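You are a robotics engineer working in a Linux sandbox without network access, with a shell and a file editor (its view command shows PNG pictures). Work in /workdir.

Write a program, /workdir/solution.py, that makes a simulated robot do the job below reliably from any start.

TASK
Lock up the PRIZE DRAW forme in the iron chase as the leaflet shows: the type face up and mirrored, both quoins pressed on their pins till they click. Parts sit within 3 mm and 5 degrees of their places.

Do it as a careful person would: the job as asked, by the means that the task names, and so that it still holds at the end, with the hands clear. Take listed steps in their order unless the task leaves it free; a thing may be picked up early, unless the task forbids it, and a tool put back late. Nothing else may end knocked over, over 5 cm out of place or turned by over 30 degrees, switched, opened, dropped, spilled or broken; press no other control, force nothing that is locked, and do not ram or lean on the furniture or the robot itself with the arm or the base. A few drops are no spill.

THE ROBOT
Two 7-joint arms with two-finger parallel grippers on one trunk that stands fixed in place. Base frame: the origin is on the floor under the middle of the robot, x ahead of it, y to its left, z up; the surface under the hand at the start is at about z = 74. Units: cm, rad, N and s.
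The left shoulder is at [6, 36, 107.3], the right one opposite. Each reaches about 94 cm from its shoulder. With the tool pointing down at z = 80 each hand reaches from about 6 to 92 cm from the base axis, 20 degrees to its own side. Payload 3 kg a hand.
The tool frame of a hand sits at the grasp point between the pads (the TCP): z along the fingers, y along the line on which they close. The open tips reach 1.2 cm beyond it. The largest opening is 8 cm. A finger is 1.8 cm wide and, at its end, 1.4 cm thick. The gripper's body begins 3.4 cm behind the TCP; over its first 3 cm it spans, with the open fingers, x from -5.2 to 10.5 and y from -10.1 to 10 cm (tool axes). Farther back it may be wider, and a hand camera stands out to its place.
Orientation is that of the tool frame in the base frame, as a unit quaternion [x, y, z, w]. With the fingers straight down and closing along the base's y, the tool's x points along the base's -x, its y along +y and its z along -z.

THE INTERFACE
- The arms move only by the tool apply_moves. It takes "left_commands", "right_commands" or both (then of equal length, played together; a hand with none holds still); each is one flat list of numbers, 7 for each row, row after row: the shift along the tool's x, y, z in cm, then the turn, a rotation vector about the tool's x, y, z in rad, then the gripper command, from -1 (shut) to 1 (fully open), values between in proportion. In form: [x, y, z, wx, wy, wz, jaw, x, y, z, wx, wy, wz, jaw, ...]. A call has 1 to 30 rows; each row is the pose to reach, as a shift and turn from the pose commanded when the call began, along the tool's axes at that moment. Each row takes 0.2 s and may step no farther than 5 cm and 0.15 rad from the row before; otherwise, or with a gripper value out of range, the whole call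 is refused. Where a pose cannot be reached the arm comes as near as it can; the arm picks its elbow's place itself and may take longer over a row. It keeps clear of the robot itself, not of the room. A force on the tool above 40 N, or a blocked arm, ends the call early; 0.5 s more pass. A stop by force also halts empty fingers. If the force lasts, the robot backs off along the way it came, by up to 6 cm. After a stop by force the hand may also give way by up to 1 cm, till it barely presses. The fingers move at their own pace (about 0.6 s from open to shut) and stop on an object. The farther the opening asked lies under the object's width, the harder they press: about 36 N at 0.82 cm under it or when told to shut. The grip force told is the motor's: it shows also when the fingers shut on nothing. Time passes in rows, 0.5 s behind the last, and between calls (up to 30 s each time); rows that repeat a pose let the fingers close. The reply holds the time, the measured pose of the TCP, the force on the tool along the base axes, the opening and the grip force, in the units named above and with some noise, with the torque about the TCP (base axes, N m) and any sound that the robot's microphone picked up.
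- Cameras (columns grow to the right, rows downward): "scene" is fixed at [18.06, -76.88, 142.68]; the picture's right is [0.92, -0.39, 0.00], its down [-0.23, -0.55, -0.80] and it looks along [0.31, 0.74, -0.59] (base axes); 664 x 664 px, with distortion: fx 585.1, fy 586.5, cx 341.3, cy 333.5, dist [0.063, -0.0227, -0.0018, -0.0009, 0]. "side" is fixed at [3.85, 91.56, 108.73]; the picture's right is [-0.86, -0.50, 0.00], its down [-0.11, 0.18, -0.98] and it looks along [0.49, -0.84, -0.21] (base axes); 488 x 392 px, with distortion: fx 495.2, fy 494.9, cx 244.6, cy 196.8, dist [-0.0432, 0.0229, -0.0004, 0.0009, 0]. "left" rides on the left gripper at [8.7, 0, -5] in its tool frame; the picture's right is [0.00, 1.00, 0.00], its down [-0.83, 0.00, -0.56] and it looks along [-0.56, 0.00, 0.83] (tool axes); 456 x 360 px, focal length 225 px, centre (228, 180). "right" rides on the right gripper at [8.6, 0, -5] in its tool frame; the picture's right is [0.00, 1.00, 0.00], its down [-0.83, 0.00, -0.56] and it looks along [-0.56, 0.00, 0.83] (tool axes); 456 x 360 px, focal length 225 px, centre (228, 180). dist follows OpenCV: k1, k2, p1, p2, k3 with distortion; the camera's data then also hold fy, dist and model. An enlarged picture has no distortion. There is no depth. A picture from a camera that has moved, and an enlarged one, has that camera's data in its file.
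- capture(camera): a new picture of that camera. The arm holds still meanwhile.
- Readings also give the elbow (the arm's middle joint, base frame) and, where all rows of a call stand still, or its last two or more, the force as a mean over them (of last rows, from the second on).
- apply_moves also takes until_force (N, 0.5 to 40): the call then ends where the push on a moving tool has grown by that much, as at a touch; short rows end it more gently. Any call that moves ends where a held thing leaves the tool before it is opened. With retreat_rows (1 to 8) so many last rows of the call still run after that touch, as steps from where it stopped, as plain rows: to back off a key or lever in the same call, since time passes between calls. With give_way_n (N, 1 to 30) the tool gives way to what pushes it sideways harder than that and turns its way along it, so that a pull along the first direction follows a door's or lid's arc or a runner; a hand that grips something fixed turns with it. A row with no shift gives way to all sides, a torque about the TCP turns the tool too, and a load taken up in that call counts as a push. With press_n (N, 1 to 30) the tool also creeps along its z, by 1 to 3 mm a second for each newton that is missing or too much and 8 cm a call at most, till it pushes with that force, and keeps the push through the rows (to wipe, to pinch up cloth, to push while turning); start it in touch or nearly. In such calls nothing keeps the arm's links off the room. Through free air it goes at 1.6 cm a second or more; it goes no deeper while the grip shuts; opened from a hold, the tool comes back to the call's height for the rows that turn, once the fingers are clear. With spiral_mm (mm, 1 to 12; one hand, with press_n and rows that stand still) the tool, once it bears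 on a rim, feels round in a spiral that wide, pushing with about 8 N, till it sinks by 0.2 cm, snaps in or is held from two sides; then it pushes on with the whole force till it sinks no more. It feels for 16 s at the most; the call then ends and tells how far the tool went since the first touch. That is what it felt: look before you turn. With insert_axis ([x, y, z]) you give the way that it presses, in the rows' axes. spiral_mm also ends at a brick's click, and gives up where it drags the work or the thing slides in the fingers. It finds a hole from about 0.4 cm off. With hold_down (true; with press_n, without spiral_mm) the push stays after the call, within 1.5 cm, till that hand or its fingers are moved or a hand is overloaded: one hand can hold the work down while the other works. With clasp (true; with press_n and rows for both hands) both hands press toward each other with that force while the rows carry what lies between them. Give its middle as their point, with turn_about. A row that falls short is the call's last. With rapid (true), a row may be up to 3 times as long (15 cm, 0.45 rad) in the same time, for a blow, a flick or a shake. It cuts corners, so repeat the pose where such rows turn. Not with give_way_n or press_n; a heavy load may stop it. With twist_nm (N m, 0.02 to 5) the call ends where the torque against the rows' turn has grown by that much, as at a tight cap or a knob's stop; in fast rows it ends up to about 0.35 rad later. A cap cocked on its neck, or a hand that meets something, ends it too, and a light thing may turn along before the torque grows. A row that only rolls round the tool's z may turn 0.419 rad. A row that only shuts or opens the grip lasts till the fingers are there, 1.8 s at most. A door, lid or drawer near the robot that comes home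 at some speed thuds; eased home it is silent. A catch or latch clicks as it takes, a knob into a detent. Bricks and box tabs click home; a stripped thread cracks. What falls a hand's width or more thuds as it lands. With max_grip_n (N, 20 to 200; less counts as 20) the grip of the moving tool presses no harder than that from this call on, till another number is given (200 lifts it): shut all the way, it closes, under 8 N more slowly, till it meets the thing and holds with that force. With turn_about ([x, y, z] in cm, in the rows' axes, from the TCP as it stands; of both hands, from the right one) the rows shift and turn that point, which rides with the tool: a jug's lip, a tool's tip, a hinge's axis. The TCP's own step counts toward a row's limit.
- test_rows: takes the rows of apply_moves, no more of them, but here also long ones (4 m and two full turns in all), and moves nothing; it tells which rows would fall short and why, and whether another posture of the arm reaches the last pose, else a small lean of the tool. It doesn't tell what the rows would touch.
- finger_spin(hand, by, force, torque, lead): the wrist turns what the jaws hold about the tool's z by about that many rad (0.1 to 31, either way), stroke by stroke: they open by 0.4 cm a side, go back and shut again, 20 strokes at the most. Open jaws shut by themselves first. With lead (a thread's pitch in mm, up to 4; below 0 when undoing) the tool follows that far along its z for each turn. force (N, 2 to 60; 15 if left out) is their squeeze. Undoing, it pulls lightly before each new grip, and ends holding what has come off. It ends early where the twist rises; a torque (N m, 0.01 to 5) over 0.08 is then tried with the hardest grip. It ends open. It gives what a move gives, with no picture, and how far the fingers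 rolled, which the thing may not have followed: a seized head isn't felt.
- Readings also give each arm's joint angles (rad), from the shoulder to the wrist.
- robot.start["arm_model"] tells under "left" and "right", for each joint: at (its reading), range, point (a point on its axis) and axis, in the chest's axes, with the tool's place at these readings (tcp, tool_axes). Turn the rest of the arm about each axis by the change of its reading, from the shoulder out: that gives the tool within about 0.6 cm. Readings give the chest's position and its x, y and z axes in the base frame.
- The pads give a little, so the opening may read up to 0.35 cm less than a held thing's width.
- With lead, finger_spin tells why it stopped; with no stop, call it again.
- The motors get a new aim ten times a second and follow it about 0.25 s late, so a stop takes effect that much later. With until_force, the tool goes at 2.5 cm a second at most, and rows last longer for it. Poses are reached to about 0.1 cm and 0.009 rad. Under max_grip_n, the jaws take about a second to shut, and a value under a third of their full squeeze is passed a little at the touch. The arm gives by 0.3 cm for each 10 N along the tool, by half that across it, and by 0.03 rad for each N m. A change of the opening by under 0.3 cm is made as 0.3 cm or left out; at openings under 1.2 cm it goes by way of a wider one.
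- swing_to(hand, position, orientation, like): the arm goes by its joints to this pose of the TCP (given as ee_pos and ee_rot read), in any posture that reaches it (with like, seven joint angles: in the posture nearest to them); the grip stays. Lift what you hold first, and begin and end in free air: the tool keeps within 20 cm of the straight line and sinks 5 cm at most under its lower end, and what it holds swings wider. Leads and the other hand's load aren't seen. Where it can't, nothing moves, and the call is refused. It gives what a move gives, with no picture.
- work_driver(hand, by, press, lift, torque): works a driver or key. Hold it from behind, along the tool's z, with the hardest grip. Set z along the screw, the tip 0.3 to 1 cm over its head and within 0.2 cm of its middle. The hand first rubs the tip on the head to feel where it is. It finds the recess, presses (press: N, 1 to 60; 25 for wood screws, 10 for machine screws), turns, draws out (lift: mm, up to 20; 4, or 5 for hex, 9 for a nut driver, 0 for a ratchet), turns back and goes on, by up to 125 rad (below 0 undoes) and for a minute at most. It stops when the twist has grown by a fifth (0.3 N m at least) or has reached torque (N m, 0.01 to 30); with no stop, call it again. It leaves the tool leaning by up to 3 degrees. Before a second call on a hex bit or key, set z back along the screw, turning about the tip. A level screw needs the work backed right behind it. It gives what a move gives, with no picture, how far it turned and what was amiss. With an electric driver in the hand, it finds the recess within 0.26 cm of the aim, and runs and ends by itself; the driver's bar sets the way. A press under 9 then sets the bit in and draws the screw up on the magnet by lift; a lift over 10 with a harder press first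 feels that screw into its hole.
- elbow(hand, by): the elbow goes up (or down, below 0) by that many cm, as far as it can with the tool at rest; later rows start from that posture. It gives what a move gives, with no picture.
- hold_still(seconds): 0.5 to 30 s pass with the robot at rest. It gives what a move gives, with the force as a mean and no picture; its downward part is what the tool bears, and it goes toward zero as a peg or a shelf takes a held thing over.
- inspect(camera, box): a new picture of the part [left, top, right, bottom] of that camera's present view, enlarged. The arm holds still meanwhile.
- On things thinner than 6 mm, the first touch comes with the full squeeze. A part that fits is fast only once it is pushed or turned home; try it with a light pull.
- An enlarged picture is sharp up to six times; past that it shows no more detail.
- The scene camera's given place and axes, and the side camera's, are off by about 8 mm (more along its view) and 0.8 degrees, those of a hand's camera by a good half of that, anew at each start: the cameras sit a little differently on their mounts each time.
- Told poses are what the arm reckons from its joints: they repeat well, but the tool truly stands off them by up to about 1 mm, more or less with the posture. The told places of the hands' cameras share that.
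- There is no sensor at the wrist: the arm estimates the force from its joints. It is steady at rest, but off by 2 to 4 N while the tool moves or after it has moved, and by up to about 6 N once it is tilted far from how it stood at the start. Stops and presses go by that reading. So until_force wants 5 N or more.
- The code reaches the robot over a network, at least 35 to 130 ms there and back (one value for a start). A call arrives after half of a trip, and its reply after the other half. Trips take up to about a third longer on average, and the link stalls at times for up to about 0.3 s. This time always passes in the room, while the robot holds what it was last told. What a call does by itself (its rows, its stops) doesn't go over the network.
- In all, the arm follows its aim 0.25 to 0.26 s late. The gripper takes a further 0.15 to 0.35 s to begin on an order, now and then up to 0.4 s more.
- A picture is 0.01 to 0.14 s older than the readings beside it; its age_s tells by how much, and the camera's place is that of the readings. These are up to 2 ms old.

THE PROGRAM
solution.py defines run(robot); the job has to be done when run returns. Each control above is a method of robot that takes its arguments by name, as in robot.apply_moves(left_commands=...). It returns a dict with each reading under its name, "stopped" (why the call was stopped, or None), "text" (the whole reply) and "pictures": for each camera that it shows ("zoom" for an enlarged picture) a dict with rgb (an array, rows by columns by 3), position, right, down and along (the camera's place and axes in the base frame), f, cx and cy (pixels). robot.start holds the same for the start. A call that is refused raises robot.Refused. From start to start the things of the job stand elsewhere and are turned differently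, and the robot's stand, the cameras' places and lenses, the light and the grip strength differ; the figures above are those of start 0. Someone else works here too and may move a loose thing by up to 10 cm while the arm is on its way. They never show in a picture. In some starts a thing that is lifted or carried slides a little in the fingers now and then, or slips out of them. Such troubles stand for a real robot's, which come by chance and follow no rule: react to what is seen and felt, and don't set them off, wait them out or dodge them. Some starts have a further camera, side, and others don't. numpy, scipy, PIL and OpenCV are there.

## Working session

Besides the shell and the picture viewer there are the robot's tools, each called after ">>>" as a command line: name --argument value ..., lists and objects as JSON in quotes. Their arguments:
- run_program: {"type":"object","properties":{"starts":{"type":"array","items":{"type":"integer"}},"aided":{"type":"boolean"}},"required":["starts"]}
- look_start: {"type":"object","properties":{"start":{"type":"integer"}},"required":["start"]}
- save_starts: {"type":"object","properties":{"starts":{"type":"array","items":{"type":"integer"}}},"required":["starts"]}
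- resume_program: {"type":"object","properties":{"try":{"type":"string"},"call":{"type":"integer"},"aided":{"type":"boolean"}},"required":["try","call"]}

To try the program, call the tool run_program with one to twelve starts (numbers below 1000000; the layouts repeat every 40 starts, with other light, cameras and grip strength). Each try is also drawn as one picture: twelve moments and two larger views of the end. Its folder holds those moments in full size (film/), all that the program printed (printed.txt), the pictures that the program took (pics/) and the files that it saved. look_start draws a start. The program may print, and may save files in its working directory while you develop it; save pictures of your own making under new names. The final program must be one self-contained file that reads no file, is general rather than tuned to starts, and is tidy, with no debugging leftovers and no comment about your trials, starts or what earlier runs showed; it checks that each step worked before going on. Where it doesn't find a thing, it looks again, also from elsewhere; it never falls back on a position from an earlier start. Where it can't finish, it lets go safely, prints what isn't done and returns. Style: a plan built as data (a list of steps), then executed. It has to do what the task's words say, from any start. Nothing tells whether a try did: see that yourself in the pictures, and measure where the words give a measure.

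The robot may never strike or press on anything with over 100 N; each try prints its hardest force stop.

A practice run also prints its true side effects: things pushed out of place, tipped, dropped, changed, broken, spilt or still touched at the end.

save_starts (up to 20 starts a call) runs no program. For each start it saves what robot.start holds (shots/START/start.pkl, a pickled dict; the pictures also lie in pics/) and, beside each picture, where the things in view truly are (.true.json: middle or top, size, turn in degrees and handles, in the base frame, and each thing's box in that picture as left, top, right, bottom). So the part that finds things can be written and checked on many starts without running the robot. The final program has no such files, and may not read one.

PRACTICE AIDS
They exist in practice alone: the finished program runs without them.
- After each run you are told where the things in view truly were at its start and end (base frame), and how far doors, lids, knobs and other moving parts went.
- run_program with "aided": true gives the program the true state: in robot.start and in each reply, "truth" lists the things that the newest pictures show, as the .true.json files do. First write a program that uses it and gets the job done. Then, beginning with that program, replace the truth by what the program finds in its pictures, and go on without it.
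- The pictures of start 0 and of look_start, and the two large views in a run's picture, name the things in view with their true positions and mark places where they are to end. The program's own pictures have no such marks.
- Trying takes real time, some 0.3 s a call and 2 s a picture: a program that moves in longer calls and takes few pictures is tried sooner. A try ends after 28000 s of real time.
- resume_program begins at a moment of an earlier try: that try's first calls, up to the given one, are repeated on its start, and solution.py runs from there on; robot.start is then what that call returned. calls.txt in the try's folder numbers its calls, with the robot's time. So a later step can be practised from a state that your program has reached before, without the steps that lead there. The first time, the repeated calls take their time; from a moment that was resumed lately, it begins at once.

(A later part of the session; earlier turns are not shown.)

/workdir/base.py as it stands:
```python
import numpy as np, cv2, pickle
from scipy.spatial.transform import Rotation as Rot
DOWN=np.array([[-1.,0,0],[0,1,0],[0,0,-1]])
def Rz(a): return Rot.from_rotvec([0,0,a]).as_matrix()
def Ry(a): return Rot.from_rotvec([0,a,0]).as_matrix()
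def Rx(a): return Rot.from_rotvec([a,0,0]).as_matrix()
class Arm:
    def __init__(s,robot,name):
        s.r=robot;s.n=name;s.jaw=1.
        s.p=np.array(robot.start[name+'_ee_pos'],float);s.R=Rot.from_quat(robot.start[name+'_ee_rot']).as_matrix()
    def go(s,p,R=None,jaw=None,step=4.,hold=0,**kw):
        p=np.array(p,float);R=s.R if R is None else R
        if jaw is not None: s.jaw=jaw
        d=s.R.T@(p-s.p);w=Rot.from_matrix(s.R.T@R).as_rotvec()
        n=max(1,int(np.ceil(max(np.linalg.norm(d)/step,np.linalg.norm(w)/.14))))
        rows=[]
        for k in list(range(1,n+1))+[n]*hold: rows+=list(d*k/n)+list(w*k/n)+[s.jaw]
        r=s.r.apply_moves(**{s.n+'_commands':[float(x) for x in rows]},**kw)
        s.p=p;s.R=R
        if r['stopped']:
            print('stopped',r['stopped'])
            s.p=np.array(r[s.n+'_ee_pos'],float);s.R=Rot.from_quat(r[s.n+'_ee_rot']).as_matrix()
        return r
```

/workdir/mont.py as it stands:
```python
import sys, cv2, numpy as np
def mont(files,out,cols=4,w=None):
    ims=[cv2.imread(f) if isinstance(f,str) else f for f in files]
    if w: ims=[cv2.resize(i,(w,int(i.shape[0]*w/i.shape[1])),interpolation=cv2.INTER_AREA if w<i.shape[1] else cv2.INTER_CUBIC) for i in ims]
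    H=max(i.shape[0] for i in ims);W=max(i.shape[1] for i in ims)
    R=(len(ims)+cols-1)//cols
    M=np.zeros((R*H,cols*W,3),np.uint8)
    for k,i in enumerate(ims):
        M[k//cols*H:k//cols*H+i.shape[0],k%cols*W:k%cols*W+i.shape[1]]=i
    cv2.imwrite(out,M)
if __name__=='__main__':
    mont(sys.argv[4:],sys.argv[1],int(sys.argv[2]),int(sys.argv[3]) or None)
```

>>> run_program --starts '[0]'

```text
start 0: the program ran to its end; ended at 6 s after 18 calls; force stops 0; side effects: none; picture: runs/004_start0/film.png
truly, at the start (base frame, cm): letter p block middle [63.1, 31.5, 76.4], turned -90.0 degrees; letter r block middle [35.0, 14.1, 76.2], turned -107.0 degrees; letter i block middle [55.0, 23.2, 76.4], turned -43.0 degrees; letter z block middle [41.0, 21.6, 76.4], turned -55.0 degrees; letter e block middle [38.4, 30.3, 76.4], turned 167.0 degrees; star ornament middle [48.0, 38.0, 76.4], turned -33.0 degrees; letter d block middle [56.5, 42.6, 76.4], turned -38.0 degrees; letter r block middle [65.2, 36.4, 76.4], turned 89.0 degrees; letter a block middle [63.7, 23.6, 76.4], turned 76.0 degrees; letter w block middle [55.3, 31.5, 76.4], turned -90.0 degrees; metal quad middle [64.2, 0.9, 76.0], turned -3.0 degrees; long furniture bar middle [53.2, -15.5, 76.0], turned 0.0 degrees; long furniture bar middle [49.5, -21.3, 76.0], turned -178.0 degrees; thin reglet middle [67.6, -34.4, 75.9], turned -163.0 degrees; short furniture bar middle [56.3, -32.6, 76.0], turned -2.0 degrees; short furniture bar middle [38.2, -28.9, 76.0], turned 118.0 degrees
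truly, at the end (base frame, cm): letter p block middle [63.1, 31.5, 76.4], turned -90.0 degrees; letter r block middle [35.0, 14.1, 76.2], turned -107.0 degrees; letter i block middle [55.0, 23.2, 76.4], turned -43.0 degrees; letter z block middle [41.0, 21.6, 76.4], turned -55.0 degrees; letter e block middle [38.4, 30.3, 76.4], turned 167.0 degrees; star ornament middle [48.0, 38.0, 76.4], turned -33.0 degrees; letter d block middle [56.5, 42.6, 76.4], turned -38.0 degrees; letter r block middle [65.2, 36.4, 76.4], turned 89.0 degrees; letter a block middle [63.7, 23.6, 76.4], turned 76.0 degrees; letter w block middle [55.3, 31.5, 76.4], turned -90.0 degrees; metal quad middle [64.2, 0.9, 76.0], turned -3.0 degrees; long furniture bar middle [53.2, -15.5, 76.0], turned 0.0 degrees; long furniture bar middle [49.5, -21.3, 76.0], turned -178.0 degrees; thin reglet middle [67.6, -34.4, 75.9], turned -163.0 degrees; short furniture bar middle [56.3, -32.6, 76.0], turned -2.0 degrees; short furniture bar middle [38.2, -28.9, 76.0], turned 118.0 degrees
```

```bash
cd /workdir; python3 -c "
import cv2,glob
from mont import mont
fs=sorted(f for f in glob.glob('runs/004_start0/pics/*.png') if '000_' not in f)
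mont([cv2.imread(f)[::-1,::-1] for f in fs],'v/m.png',4)
"
```

```text
(no output)
```

View /workdir/v/m.png

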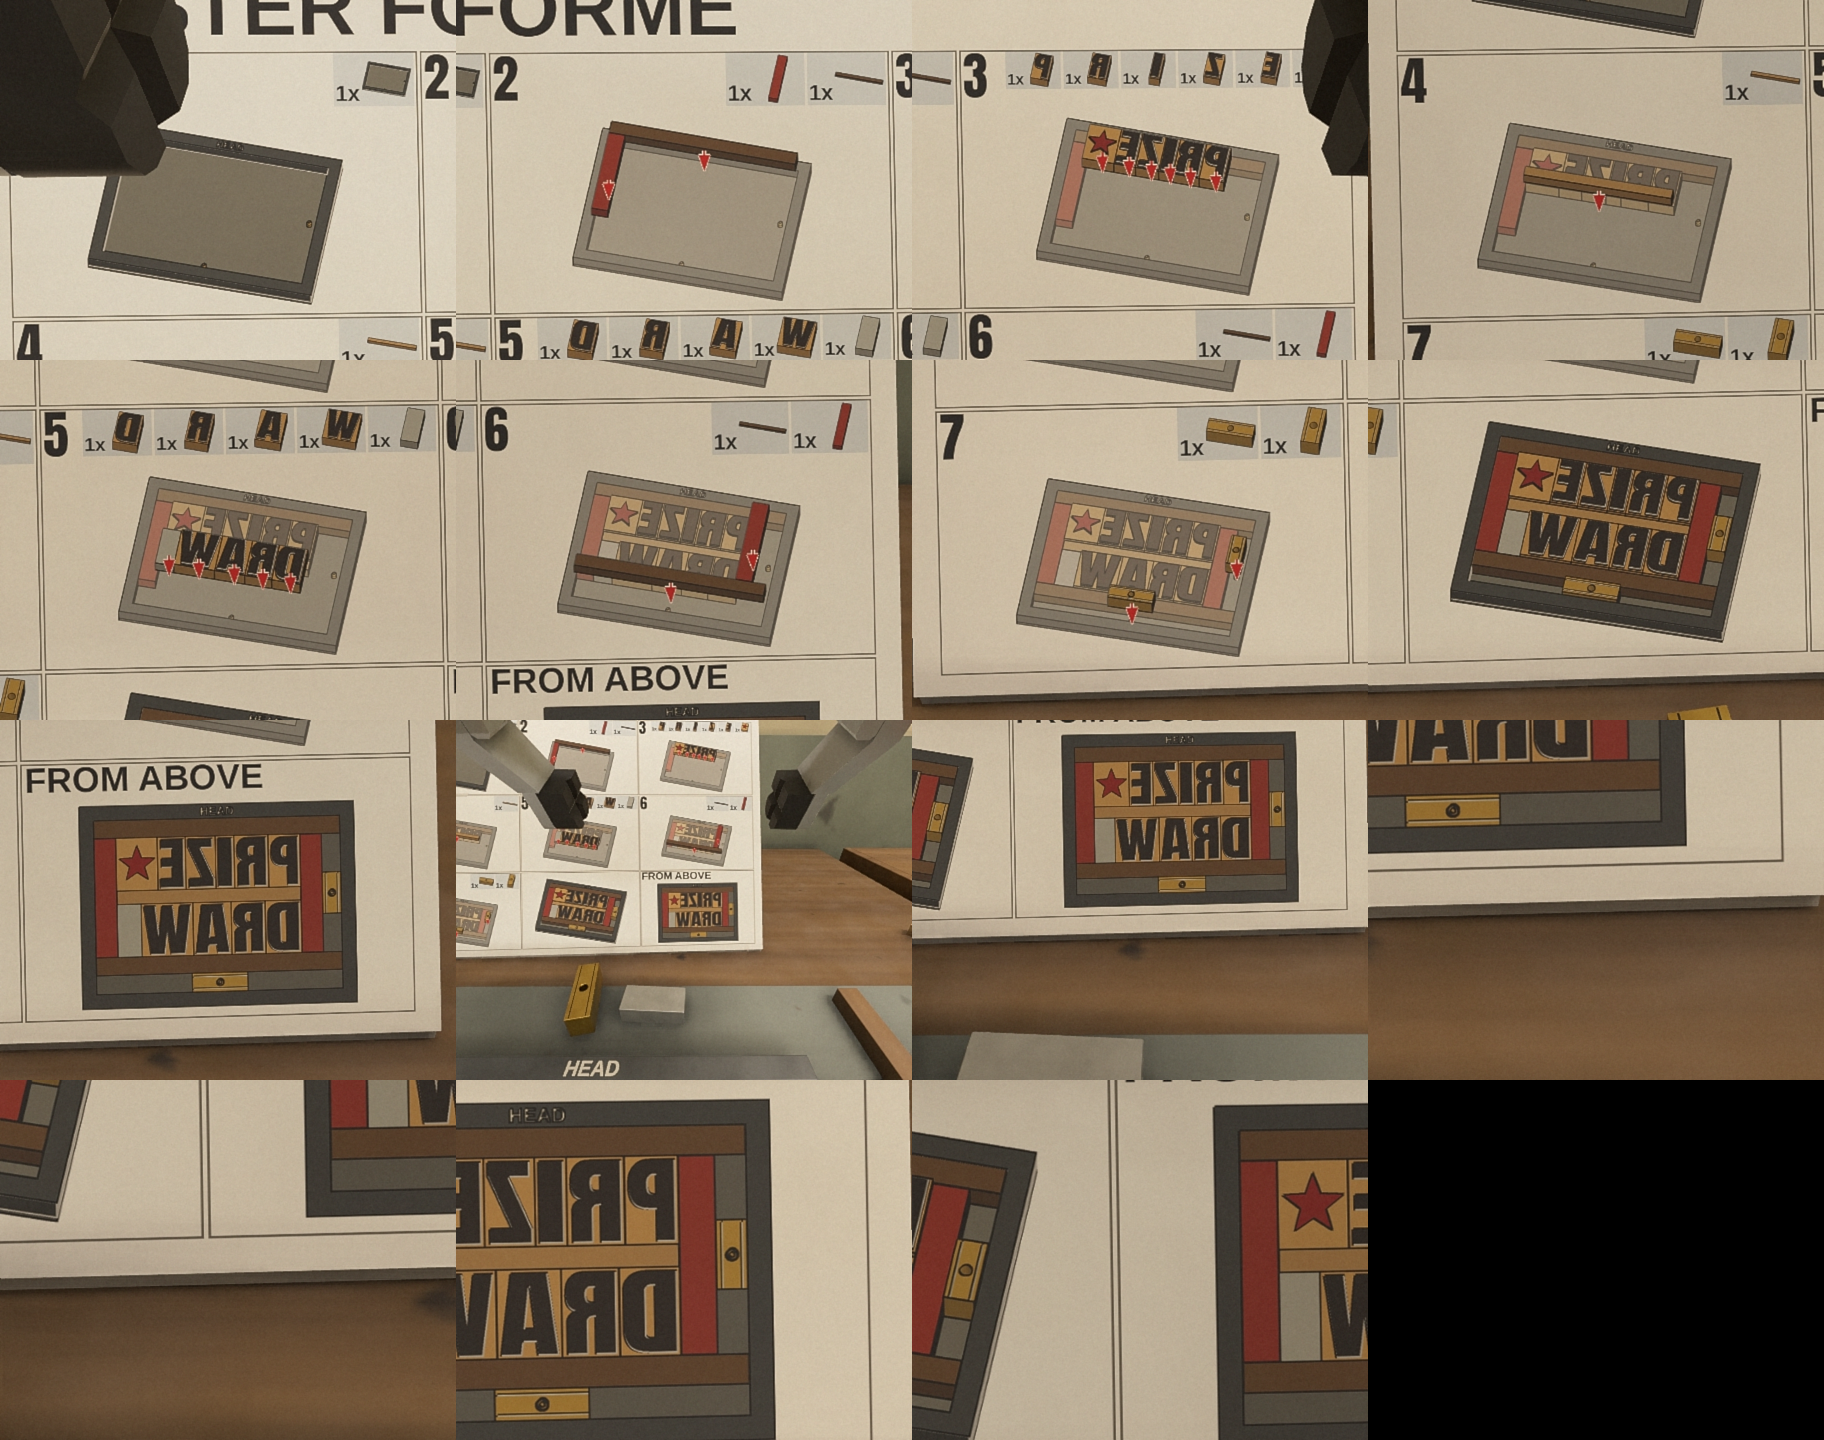

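View /workdir/runs/004_start0/film.png

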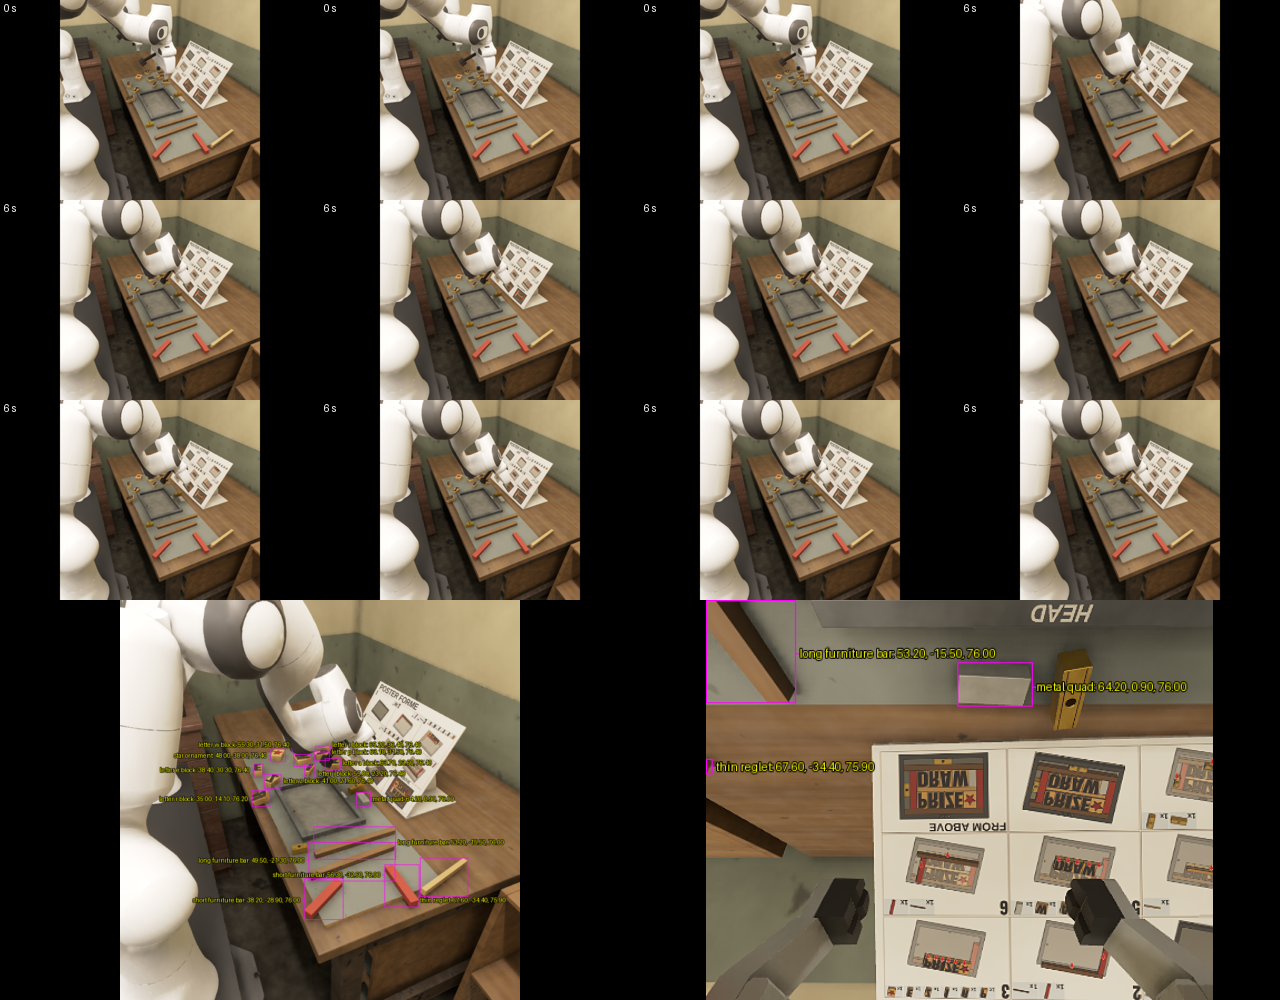

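```bash
cd /workdir; cat > st.py <<'E'
import json,glob,pickle,numpy as np
def truth(s):
    T={}
    for f in glob.glob(f'shots/{s}/pics/*.true.json'):
        for t in json.load(open(f))['things']: T[(t['name'],tuple(t['centre']))]=t
    return list(T.values())
if __name__=='__main__':
    sz={}
    P=[]
    for s in range(20):
        T=truth(s); st=pickle.load(open(f'shots/{s}/start.pkl','rb'))
        print(s,len(T),st['left_ee_pos'],st['right_ee_pos'],[ (c,p['rgb'].shape[:2],round(p['f'])) for c,p in st['pictures'].items()], st['chest position'])
        for h in('left','right'): print('    ',h,np.round(st['pictures'][h]['position']-st[h+'_ee_pos'],2),st['pictures'][h]['along'],st[h+'_ee_rot'],end='')
        print('\n    tilted',[(t['name'][:9],t['centre'],t['tilt']) for t in T if t['tilt']], set(t['foot_top_z'][0] for t in T))
        for t in T: sz.setdefault(t['name'],set()).add(tuple(t['size'])); P.append((t['name'],*t['centre']))
    for n in sz:
        a=np.array([p[1:] for p in P if p[0]==n]); print(n,sz[n],a.min(0),a.max(0))
E
python3 st.py
```

```text
0 16 [46.09, 31.46, 102.35] [48.11, -5.52, 101.83] [('scene', (664, 664), 585), ('right', (360, 456), 225), ('left', (360, 456), 225), ('side', (392, 488), 495)] [-0.02, -0.02, 107.3]
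     left [-8.82  0.12  4.96] [ 5.634e-01  4.000e-04 -8.262e-01] [0.0, 1.0, 0.0, 0.0]     right [-8.71 -0.02  4.94] [ 5.634e-01  2.000e-04 -8.262e-01] [0.0, 1.0, 0.0, 0.0]
    tilted [('letter r ', [35.0, 14.1, 76.2], 23), ('thin regl', [67.6, -34.4, 75.9], 7)] {74.0, 75.2}
1 16 [45.51, 49.46, 100.85] [48.52, 1.14, 108.34] [('scene', (664, 664), 685), ('right', (360, 456), 225), ('left', (360, 456), 225), ('side', (392, 488), 370)] [-0.01, 0.01, 107.3]
     left [-8.76  0.15  5.01] [ 5.625e-01 -7.000e-04 -8.268e-01] [0.001, 1.0, 0.0, 0.0]     right [-8.71 -0.02  4.95] [ 0.5618 -0.0015 -0.8273] [0.001, 1.0, 0.0, 0.0]
    tilted [('letter i ', [34.9, 14.3, 76.1], 24), ('letter z ', [51.4, 44.2, 76.0], 21), ('letter a ', [34.6, 40.0, 76.0], 21), ('letter w ', [67.6, 31.7, 76.1], 17), ('metal qua', [67.5, 41.9, 75.7], 23)] {74.0, 75.2}
2 16 [49.27, 35.97, 109.91] [40.8, -4.66, 107.42] [('scene', (664, 664), 626), ('right', (360, 456), 225), ('left', (360, 456), 225), ('side', (392, 488), 476)] [-0.0, -0.02, 107.28]
     left [-8.77  0.15  5.01] [ 5.639e-01 -5.000e-04 -8.258e-01] [0.0, 1.0, 0.0, 0.0]     right [-8.72 -0.05  4.95] [ 5.634e-01  2.000e-04 -8.263e-01] [0.0, 1.0, 0.0, 0.0]
    tilted [('letter r ', [67.9, 41.7, 75.8], 32)] {74.0, 75.2}
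3 16 [36.49, 51.37, 106.43] [65.18, 0.7, 104.74] [('scene', (664, 664), 862), ('right', (360, 456), 225), ('left', (360, 456), 225), ('side', (392, 488), 457)] [0.0, 0.01, 107.29]
     left [-8.75  0.11  5.  ] [ 5.638e-01  6.000e-04 -8.260e-01] [0.0, 1.0, 0.0, 0.0]     right [-8.74 -0.02  4.95] [ 5.639e-01  5.000e-04 -8.259e-01] [0.0, 1.0, 0.0, 0.0]
    tilted [('long furn', [38.8, -1.9, 74.8], 90)] {74.0, 75.2}
4 16 [44.26, 27.45, 107.04] [59.31, -12.93, 102.49] [('scene', (664, 664), 640), ('right', (360, 456), 225), ('left', (360, 456), 225), ('side', (392, 488), 495)] [-0.01, -0.02, 107.3]
     left [-8.74  0.1   4.98] [ 0.5635  0.0011 -0.8261] [-0.001, 1.0, 0.0, 0.0]     right [-8.75 -0.02  4.95] [ 5.636e-01  2.000e-04 -8.261e-01] [0.0, 1.0, 0.0, 0.0]
    tilted [] {75.2}
5 16 [56.0, 37.42, 107.81] [47.96, -7.05, 104.29] [('scene', (664, 664), 688), ('right', (360, 456), 225), ('left', (360, 456), 225), ('side', (392, 488), 462)] [0.01, -0.01, 107.3]
     left [-8.77  0.13  4.98] [ 5.624e-01  6.000e-04 -8.269e-01] [0.0, 1.0, 0.0, 0.0]     right [-8.74 -0.07  4.95] [ 0.563   0.0018 -0.8264] [-0.001, 1.0, 0.0, 0.0]
    tilted [('letter z ', [54.0, 43.7, 76.2], 23), ('letter r ', [73.1, 39.9, 75.9], 20), ('letter a ', [39.5, 16.6, 76.0], 20), ('short fur', [61.2, -35.4, 75.9], 17)] {74.0, 75.2}
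6 16 [44.19, 40.37, 108.19] [40.75, -4.68, 109.67] [('scene', (664, 664), 610), ('right', (360, 456), 225), ('left', (360, 456), 225), ('side', (392, 488), 466)] [0.0, -0.0, 107.31]
     left [-8.74  0.14  5.01] [ 0.5626  0.0014 -0.8268] [0.0, 1.0, 0.0, 0.0]     right [-8.71 -0.05  4.97] [ 0.5621  0.0015 -0.8271] [0.0, 1.0, 0.0, 0.0]
    tilted [('letter z ', [47.0, 43.9, 76.1], 23)] {74.0, 75.2}
7 16 [40.33, 34.79, 107.95] [48.44, 2.07, 103.56] [('scene', (664, 664), 531), ('right', (360, 456), 225), ('left', (360, 456), 225), ('side', (392, 488), 495)] [0.0, -0.01, 107.31]
     left [-8.78  0.15  5.01] [ 5.622e-01 -7.000e-04 -8.270e-01] [0.0, 1.0, -0.001, 0.0]     right [-8.54 -0.06  4.68] [ 5.612e-01 -8.000e-04 -8.277e-01] [0.0, 1.0, -0.001, 0.0]
    tilted [('letter a ', [47.8, 44.2, 76.0], 19), ('metal qua', [67.0, 44.2, 75.3], 37)] {74.0, 75.2}
8 16 [57.36, 29.65, 108.09] [65.43, -22.01, 109.87] [('scene', (664, 664), 586), ('right', (360, 456), 225), ('left', (360, 456), 225), ('side', (392, 488), 450)] [0.01, -0.01, 107.31]
     left [-8.74  0.13  5.  ] [ 0.562   0.0021 -0.8271] [0.0, 1.0, 0.0, 0.0]     right [-8.72 -0.05  4.96] [ 0.5629  0.0026 -0.8266] [-0.001, 1.0, 0.0, 0.0]
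    tilted [('letter r ', [57.0, 43.8, 76.1], 25), ('short fur', [77.3, -31.9, 75.9], 16)] {74.0, 75.2}
9 16 [48.7, 35.88, 100.67] [47.98, -7.17, 104.28] [('scene', (664, 664), 598), ('right', (360, 456), 225), ('left', (360, 456), 225), ('side', (392, 488), 495)] [-0.01, -0.0, 107.3]
     left [-8.75  0.11  5.01] [ 5.624e-01 -2.000e-04 -8.269e-01] [-0.001, 1.0, 0.0, 0.0]     right [-8.73 -0.05  4.98] [ 5.622e-01 -3.000e-04 -8.271e-01] [0.0, 1.0, 0.0, 0.0]
    tilted [('letter r ', [44.4, 19.0, 75.8], 31), ('letter a ', [53.1, 44.0, 76.1], 19), ('short fur', [77.2, -31.6, 75.9], 12)] {74.0, 75.2}
10 16 [33.6, 40.06, 106.71] [48.49, 2.03, 100.89] [('scene', (664, 664), 718), ('right', (360, 456), 225), ('left', (360, 456), 225), ('side', (392, 488), 410)] [0.0, -0.01, 107.29]
     left [-8.76  0.14  5.  ] [ 5.621e-01  1.000e-04 -8.270e-01] [0.0, 1.0, 0.0, 0.0]     right [-8.71 -0.02  4.95] [ 5.614e-01 -2.000e-04 -8.275e-01] [0.001, 1.0, 0.0, 0.0]
    tilted [('letter r ', [45.1, 39.1, 76.2], 23), ('letter z ', [62.7, 54.1, 76.0], 20), ('letter e ', [44.0, 21.5, 75.7], 35), ('thin regl', [44.0, 1.0, 74.6], 90)] {74.0, 75.2}
11 16 [52.05, 43.08, 104.29] [40.64, -5.76, 106.08] [('scene', (664, 664), 700), ('right', (360, 456), 225), ('left', (360, 456), 225), ('side', (392, 488), 438)] [-0.02, -0.0, 107.29]
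     left [-8.71  0.14  4.97] [ 0.5627 -0.0009 -0.8267] [0.0, 1.0, 0.0, 0.0]     right [-8.72 -0.05  4.94] [ 0.5622 -0.0012 -0.827 ] [0.0, 1.0, 0.0, 0.0]
    tilted [('letter p ', [67.6, 29.7, 76.1], 21), ('letter i ', [63.2, 45.8, 74.9], 90), ('letter e ', [34.6, 17.5, 76.0], 21), ('letter a ', [48.1, 44.2, 75.9], 31)] {74.0, 75.2}
12 16 [50.07, 33.8, 109.15] [58.08, -11.97, 102.52] [('scene', (664, 664), 594), ('right', (360, 456), 225), ('left', (360, 456), 225), ('side', (392, 488), 465)] [0.03, 0.01, 107.31]
     left [-8.77  0.12  5.  ] [ 5.626e-01  7.000e-04 -8.267e-01] [-0.001, 1.0, 0.0, 0.0]     right [-8.73 -0.02  4.92] [ 5.638e-01  4.000e-04 -8.260e-01] [0.0, 1.0, 0.0, 0.001]
    tilted [('letter i ', [47.8, 34.9, 74.9], 90), ('letter r ', [78.2, 43.8, 76.1], 23), ('short fur', [84.0, -32.6, 75.0], 90)] {74.0, 75.2}
13 16 [56.61, 35.97, 108.99] [40.85, -4.5, 106.69] [('scene', (664, 664), 686), ('right', (360, 456), 225), ('left', (360, 456), 225), ('side', (392, 488), 492)] [-0.0, -0.02, 107.3]
     left [-8.76  0.1   5.01] [ 0.5615  0.001  -0.8275] [0.0, 1.0, 0.0, 0.0]     right [-8.74 -0.05  4.97] [ 0.5613  0.0016 -0.8276] [0.0, 1.0, 0.001, 0.0]
    tilted [('letter z ', [68.5, 43.8, 76.1], 22), ('letter a ', [49.9, 37.1, 76.1], 25), ('short fur', [76.8, -36.3, 75.5], 23), ('short fur', [56.0, -35.4, 75.9], 16)] {74.0, 75.2}
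14 16 [39.61, 54.29, 103.68] [63.44, 2.47, 99.23] [('scene', (664, 664), 577), ('right', (360, 456), 225), ('left', (360, 456), 225), ('side', (392, 488), 487)] [-0.0, -0.0, 107.29]
     left [-8.79  0.14  5.01] [ 5.626e-01 -7.000e-04 -8.267e-01] [0.0, 1.0, 0.0, 0.0]     right [-8.74 -0.05  4.94] [ 5.629e-01 -5.000e-04 -8.265e-01] [-0.001, 1.0, 0.0, 0.0]
    tilted [('letter r ', [43.1, 28.4, 75.6], 90), ('letter r ', [74.5, 54.5, 75.8], 23), ('metal qua', [43.1, 18.5, 75.1], 90)] {74.0, 75.2}
15 16 [52.91, 39.98, 100.57] [63.92, -14.85, 103.53] [('scene', (664, 664), 615), ('right', (360, 456), 225), ('left', (360, 456), 225), ('side', (392, 488), 389)] [0.0, 0.0, 107.3]
     left [-8.73  0.13  5.  ] [ 5.632e-01  2.000e-04 -8.263e-01] [0.0, 1.0, 0.0, 0.0]     right [-8.7  -0.03  4.96] [ 0.5626 -0.0018 -0.8268] [-0.001, 1.0, -0.002, 0.0]
    tilted [('long furn', [77.9, -31.8, 74.8], 90)] {74.0, 75.2}
16 16 [43.46, 29.45, 102.92] [40.9, -3.8, 109.33] [('scene', (664, 664), 896), ('right', (360, 456), 225), ('left', (360, 456), 225), ('side', (392, 488), 400)] [0.0, 0.01, 107.31]
     left [-8.75  0.13  5.04] [ 0.5626 -0.0012 -0.8267] [0.0, 1.0, 0.0, 0.0]     right [-8.71 -0.03  4.93] [ 5.639e-01 -4.000e-04 -8.259e-01] [0.0, 1.0, 0.0, 0.001]
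    tilted [('letter r ', [44.7, 27.2, 76.1], 20), ('letter i ', [44.8, 16.7, 76.1], 23), ('letter e ', [74.9, 46.1, 75.3], 90), ('letter a ', [44.7, 36.0, 76.1], 21)] {74.0, 75.2}
17 16 [40.8, 45.15, 104.26] [40.84, 4.48, 107.16] [('scene', (664, 664), 523), ('right', (360, 456), 225), ('left', (360, 456), 225), ('side', (392, 488), 394)] [-0.0, 0.02, 107.31]
     left [-8.76  0.13  5.  ] [ 5.627e-01  6.000e-04 -8.267e-01] [0.0, 1.0, 0.0, 0.0]     right [-8.74 -0.04  4.97] [ 5.621e-01  3.000e-04 -8.270e-01] [0.0, 1.0, 0.0, 0.0]
    tilted [('letter d ', [44.5, 19.0, 76.0], 20), ('letter a ', [47.0, 54.3, 76.0], 18)] {74.0, 75.2}
18 16 [51.06, 29.9, 101.45] [62.65, -17.86, 102.0] [('scene', (664, 664), 608), ('right', (360, 456), 225), ('left', (360, 456), 225), ('side', (392, 488), 446)] [-0.0, 0.02, 107.28]
     left [-8.81  0.18  4.97] [ 0.5662 -0.0023 -0.8243] [0.003, 1.0, 0.001, 0.003]     right [-8.72 -0.06  4.94] [ 0.5626  0.     -0.8267] [0.0, 1.0, 0.0, 0.0]
    tilted [('letter z ', [64.8, 43.9, 76.1], 23), ('star orna', [44.4, 8.6, 76.0], 20)] {74.0, 75.2}
19 16 [39.92, 39.25, 99.36] [58.97, -0.87, 109.9] [('scene', (664, 664), 677), ('right', (360, 456), 225), ('left', (360, 456), 225), ('side', (392, 488), 457)] [-0.0, -0.01, 107.3]
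     left [-8.98  0.12  4.86] [ 5.618e-01 -6.000e-04 -8.273e-01] [0.0, 1.0, 0.0, 0.0]     right [-8.72 -0.01  4.95] [ 0.5618 -0.0011 -0.8273] [0.0, 1.0, 0.0, 0.0]
    tilted [('letter w ', [65.6, 54.1, 76.1], 19)] {74.0, 75.2}
letter p block {(3.1, 5.1, 2.3)} [57.2 19.1 76.1] [81.4 46.7 76.4]
letter r block {(3.3, 5.1, 2.3)} [35.  10.8 75.6] [83.1 54.5 76.4]
letter i block {(1.8, 5.1, 2.3)} [34.9  1.  74.9] [75.6 45.8 76.4]
letter z block {(2.9, 5.1, 2.3)} [39.3 21.6 76. ] [76.2 54.1 76.4]
letter e block {(2.7, 5.1, 2.3)} [34.6 17.4 75.3] [74.9 50.  76.4]
star ornament {(4.0, 5.1, 2.3)} [44.4  8.6 76. ] [79.6 49.9 76.4]
letter d block {(3.5, 5.1, 2.3)} [44.5 16.2 76. ] [75.2 43.8 76.4]
letter a block {(3.7, 5.1, 2.3)} [34.6 16.6 75.9] [63.7 54.3 76.4]
letter w block {(5.0, 5.1, 2.3)} [43.  21.8 76.1] [70.3 54.1 76.4]
metal quad {(2.3, 5.1, 1.6)} [41.7  0.9 75.1] [82.3 44.2 76. ]
long furniture bar {(23.9, 1.7, 1.6)} [ 37.2 -34.1  74.8] [77.9 -1.9 76. ]
thin reglet {(17.8, 1.3, 1.6)} [ 44.  -34.4  74.6] [75.7  1.  76. ]
short furniture bar {(2.1, 11.4, 1.6)} [ 38.2 -36.4  74.8] [84.   0.7 76. ]
```

```bash
cd /workdir; cat >> base.py <<'E'
CAMP=np.array([8.72,0,-4.97]); CAMT=np.arcsin(.5625)
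def campose(pos,yaw=0.,lean=0.):
    "tool pose with the camera at pos, looking down (lean: away from straight down, toward the fingers)"
    R=Rz(yaw)@Ry(CAMT-lean)@DOWN
    return np.array(pos)-R@CAMP,R
def zoom_at(robot,arm,P,z):
    Rc=arm.R@np.array([[0,1,0],[-np.cos(CAMT),0,-np.sin(CAMT)],[-np.sin(CAMT),0,np.cos(CAMT)]]).T
    q=Rc.T@(np.array(P)-arm.p-arm.R@CAMP)
    u,v=228+224.8*q[0]/q[2],180+224.8*q[1]/q[2]
    w,h=228/z,180/z
    u=np.clip(u,w,456-w);v=np.clip(v,h,360-h)
    return robot.inspect(camera=arm.n,box=[int(round(x)) for x in(u-w,v-h,u+w,v+h)])['pictures']['zoom']
E
cat base.py > solution.py; cat >> solution.py <<'E'
def run(robot):
    R=Arm(robot,'right');L=Arm(robot,'left')
    D=[]
    def keep(tag,arm,r,p): D.append(dict(tag=tag,hand=arm.n,read={k:v for k,v in r.items() if k not in('pictures',)},cmd=(arm.p,arm.R),pic=p))
    # hands look at each other
    L.go([50,36,106]); r=R.go([50,-2,108],Rz(np.pi/2)@Ry(-0.95)@DOWN,hold=2)
    keep('hand',R,r,zoom_at(robot,R,[48,36,112],2.5)); keep('hand',R,r,zoom_at(robot,R,[50,36,107],6))
    L.go([50,36,106],Rz(-np.pi/2)@DOWN,hold=2)
    keep('hand',R,r,zoom_at(robot,R,[50,36,112],2.5)); keep('hand',R,r,zoom_at(robot,R,[50,36,107],6))
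    L.go([50,36,106],jaw=-1,hold=4);keep('hand',R,r,zoom_at(robot,R,[50,36,107],6))
    L.go([46,46,106],DOWN,jaw=1)
    c=np.array([49.,4.,76.])
    for yaw,lean,d in [(0,0,30),(0,.6,26),(1.57,.6,26),(1.57,0.1,30),(-1.2,.6,26),(-1.2,0.1,30),(0,.3,18),(2.6,.6,26)]:
        p,Rr=campose(c+d*Rz(yaw)@np.array([-np.sin(lean),0,np.cos(lean)]),yaw,lean)
        r=R.go(p,Rr,hold=2); print(r['right_ee_pos'],p)
        keep('chase',R,r,robot.capture(camera='right')['pictures']['right'])
        if d==30 and yaw>=0 or d==26 and yaw==0:
            for dx,dy in[(8.5,12),(8.5,-12),(-8.5,12),(-8.5,-12),(-7.5,0),(1,-11)]:
                keep('corner',R,r,zoom_at(robot,R,c+[dx,dy,0],5))
    R.go([48,-20,104],DOWN)
    for t in robot.start['truth']:
        if 'letter' in t['name'] or 'star' in t['name']:
            p,Rr=campose(np.array(t['centre'])+[0,0,22])
            r=L.go(p,Rr,hold=2); keep(t['name'],L,r,zoom_at(robot,L,t['centre'],4.5))
    pickle.dump(D,open('D.pkl','wb'))
E
```

```text
(no output)
```

>>> run_program --starts '[0]' --aided true

```text
start 0: the program ran to its end; ended at 66 s after 65 calls; force stops 0; side effects: none; picture: runs/005_start0/film.png
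truly, at the start (base frame, cm): letter p block middle [63.1, 31.5, 76.4], turned -90.0 degrees; letter r block middle [35.0, 14.1, 76.2], turned -107.0 degrees; letter i block middle [55.0, 23.2, 76.4], turned -43.0 degrees; letter z block middle [41.0, 21.6, 76.4], turned -55.0 degrees; letter e block middle [38.4, 30.3, 76.4], turned 167.0 degrees; star ornament middle [48.0, 38.0, 76.4], turned -33.0 degrees; letter d block middle [56.5, 42.6, 76.4], turned -38.0 degrees; letter r block middle [65.2, 36.4, 76.4], turned 89.0 degrees; letter a block middle [63.7, 23.6, 76.4], turned 76.0 degrees; letter w block middle [55.3, 31.5, 76.4], turned -90.0 degrees; metal quad middle [64.2, 0.9, 76.0], turned -3.0 degrees; long furniture bar middle [53.2, -15.5, 76.0], turned 0.0 degrees; long furniture bar middle [49.5, -21.3, 76.0], turned -178.0 degrees; thin reglet middle [67.6, -34.4, 75.9], turned -163.0 degrees; short furniture bar middle [56.3, -32.6, 76.0], turned -2.0 degrees; short furniture bar middle [38.2, -28.9, 76.0], turned 118.0 degrees
truly, at the end (base frame, cm): letter p block middle [63.1, 31.5, 76.4], turned -90.0 degrees; letter r block middle [35.0, 14.1, 76.2], turned -107.0 degrees; letter i block middle [55.0, 23.2, 76.4], turned -43.0 degrees; letter z block middle [41.0, 21.6, 76.4], turned -55.0 degrees; letter e block middle [38.4, 30.3, 76.4], turned 167.0 degrees; star ornament middle [48.0, 38.0, 76.4], turned -33.0 degrees; letter d block middle [56.5, 42.6, 76.4], turned -38.0 degrees; letter r block middle [65.2, 36.4, 76.4], turned 89.0 degrees; letter a block middle [63.7, 23.6, 76.4], turned 76.0 degrees; letter w block middle [55.3, 31.5, 76.4], turned -90.0 degrees; metal quad middle [64.2, 0.9, 76.0], turned -3.0 degrees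; long furniture bar middle [53.2, -15.5, 76.0], turned 0.0 degrees; long furniture bar middle [49.5, -21.3, 76.0], turned -178.0 degrees; thin reglet middle [67.6, -34.4, 75.9], turned -163.0 degrees; short furniture bar middle [56.3, -32.6, 76.0], turned -2.0 degrees; short furniture bar middle [38.2, -28.9, 76.0], turned 118.0 degrees
[53.42, 4.0, 96.95] [53.41404732  4.         96.9858175 ]
[43.04, 4.02, 92.48] [43.05215646  4.         92.51135872]
[48.96, -1.96, 92.48] [48.99526357 -1.94784166 92.51135872]
[49.06, 6.34, 97.28] [49.00182909  6.29690888 97.32164524]
[46.84, 9.58, 92.53] [46.84475277  9.54362266 92.51135872]
[49.85, 1.82, 97.32] [49.83230301  1.85919047 97.32164524]
[50.57, 3.98, 85.88] [50.56140983  4.         85.88891951]
[54.12, 0.89, 92.49] [54.09664024  0.93387849 92.51135872]
```

```bash
cd /workdir; ls runs/005_start0; python3 -c "
import cv2,pickle
from mont import mont
D=pickle.load(open('runs/005_start0/D.pkl','rb'))
f=lambda d:d['pic']['rgb'][::-1,::-1,::-1]
mont([f(d) for d in D if d['tag'] not in('chase','corner')],'v/m.png',4)
mont([f(d) for d in D if d['tag'] in('chase','corner')][:16],'v/m2.png',4)
"
```

```text
D.pkl
calls.txt
film
film.png
pics
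printed.txt
solution.py
```

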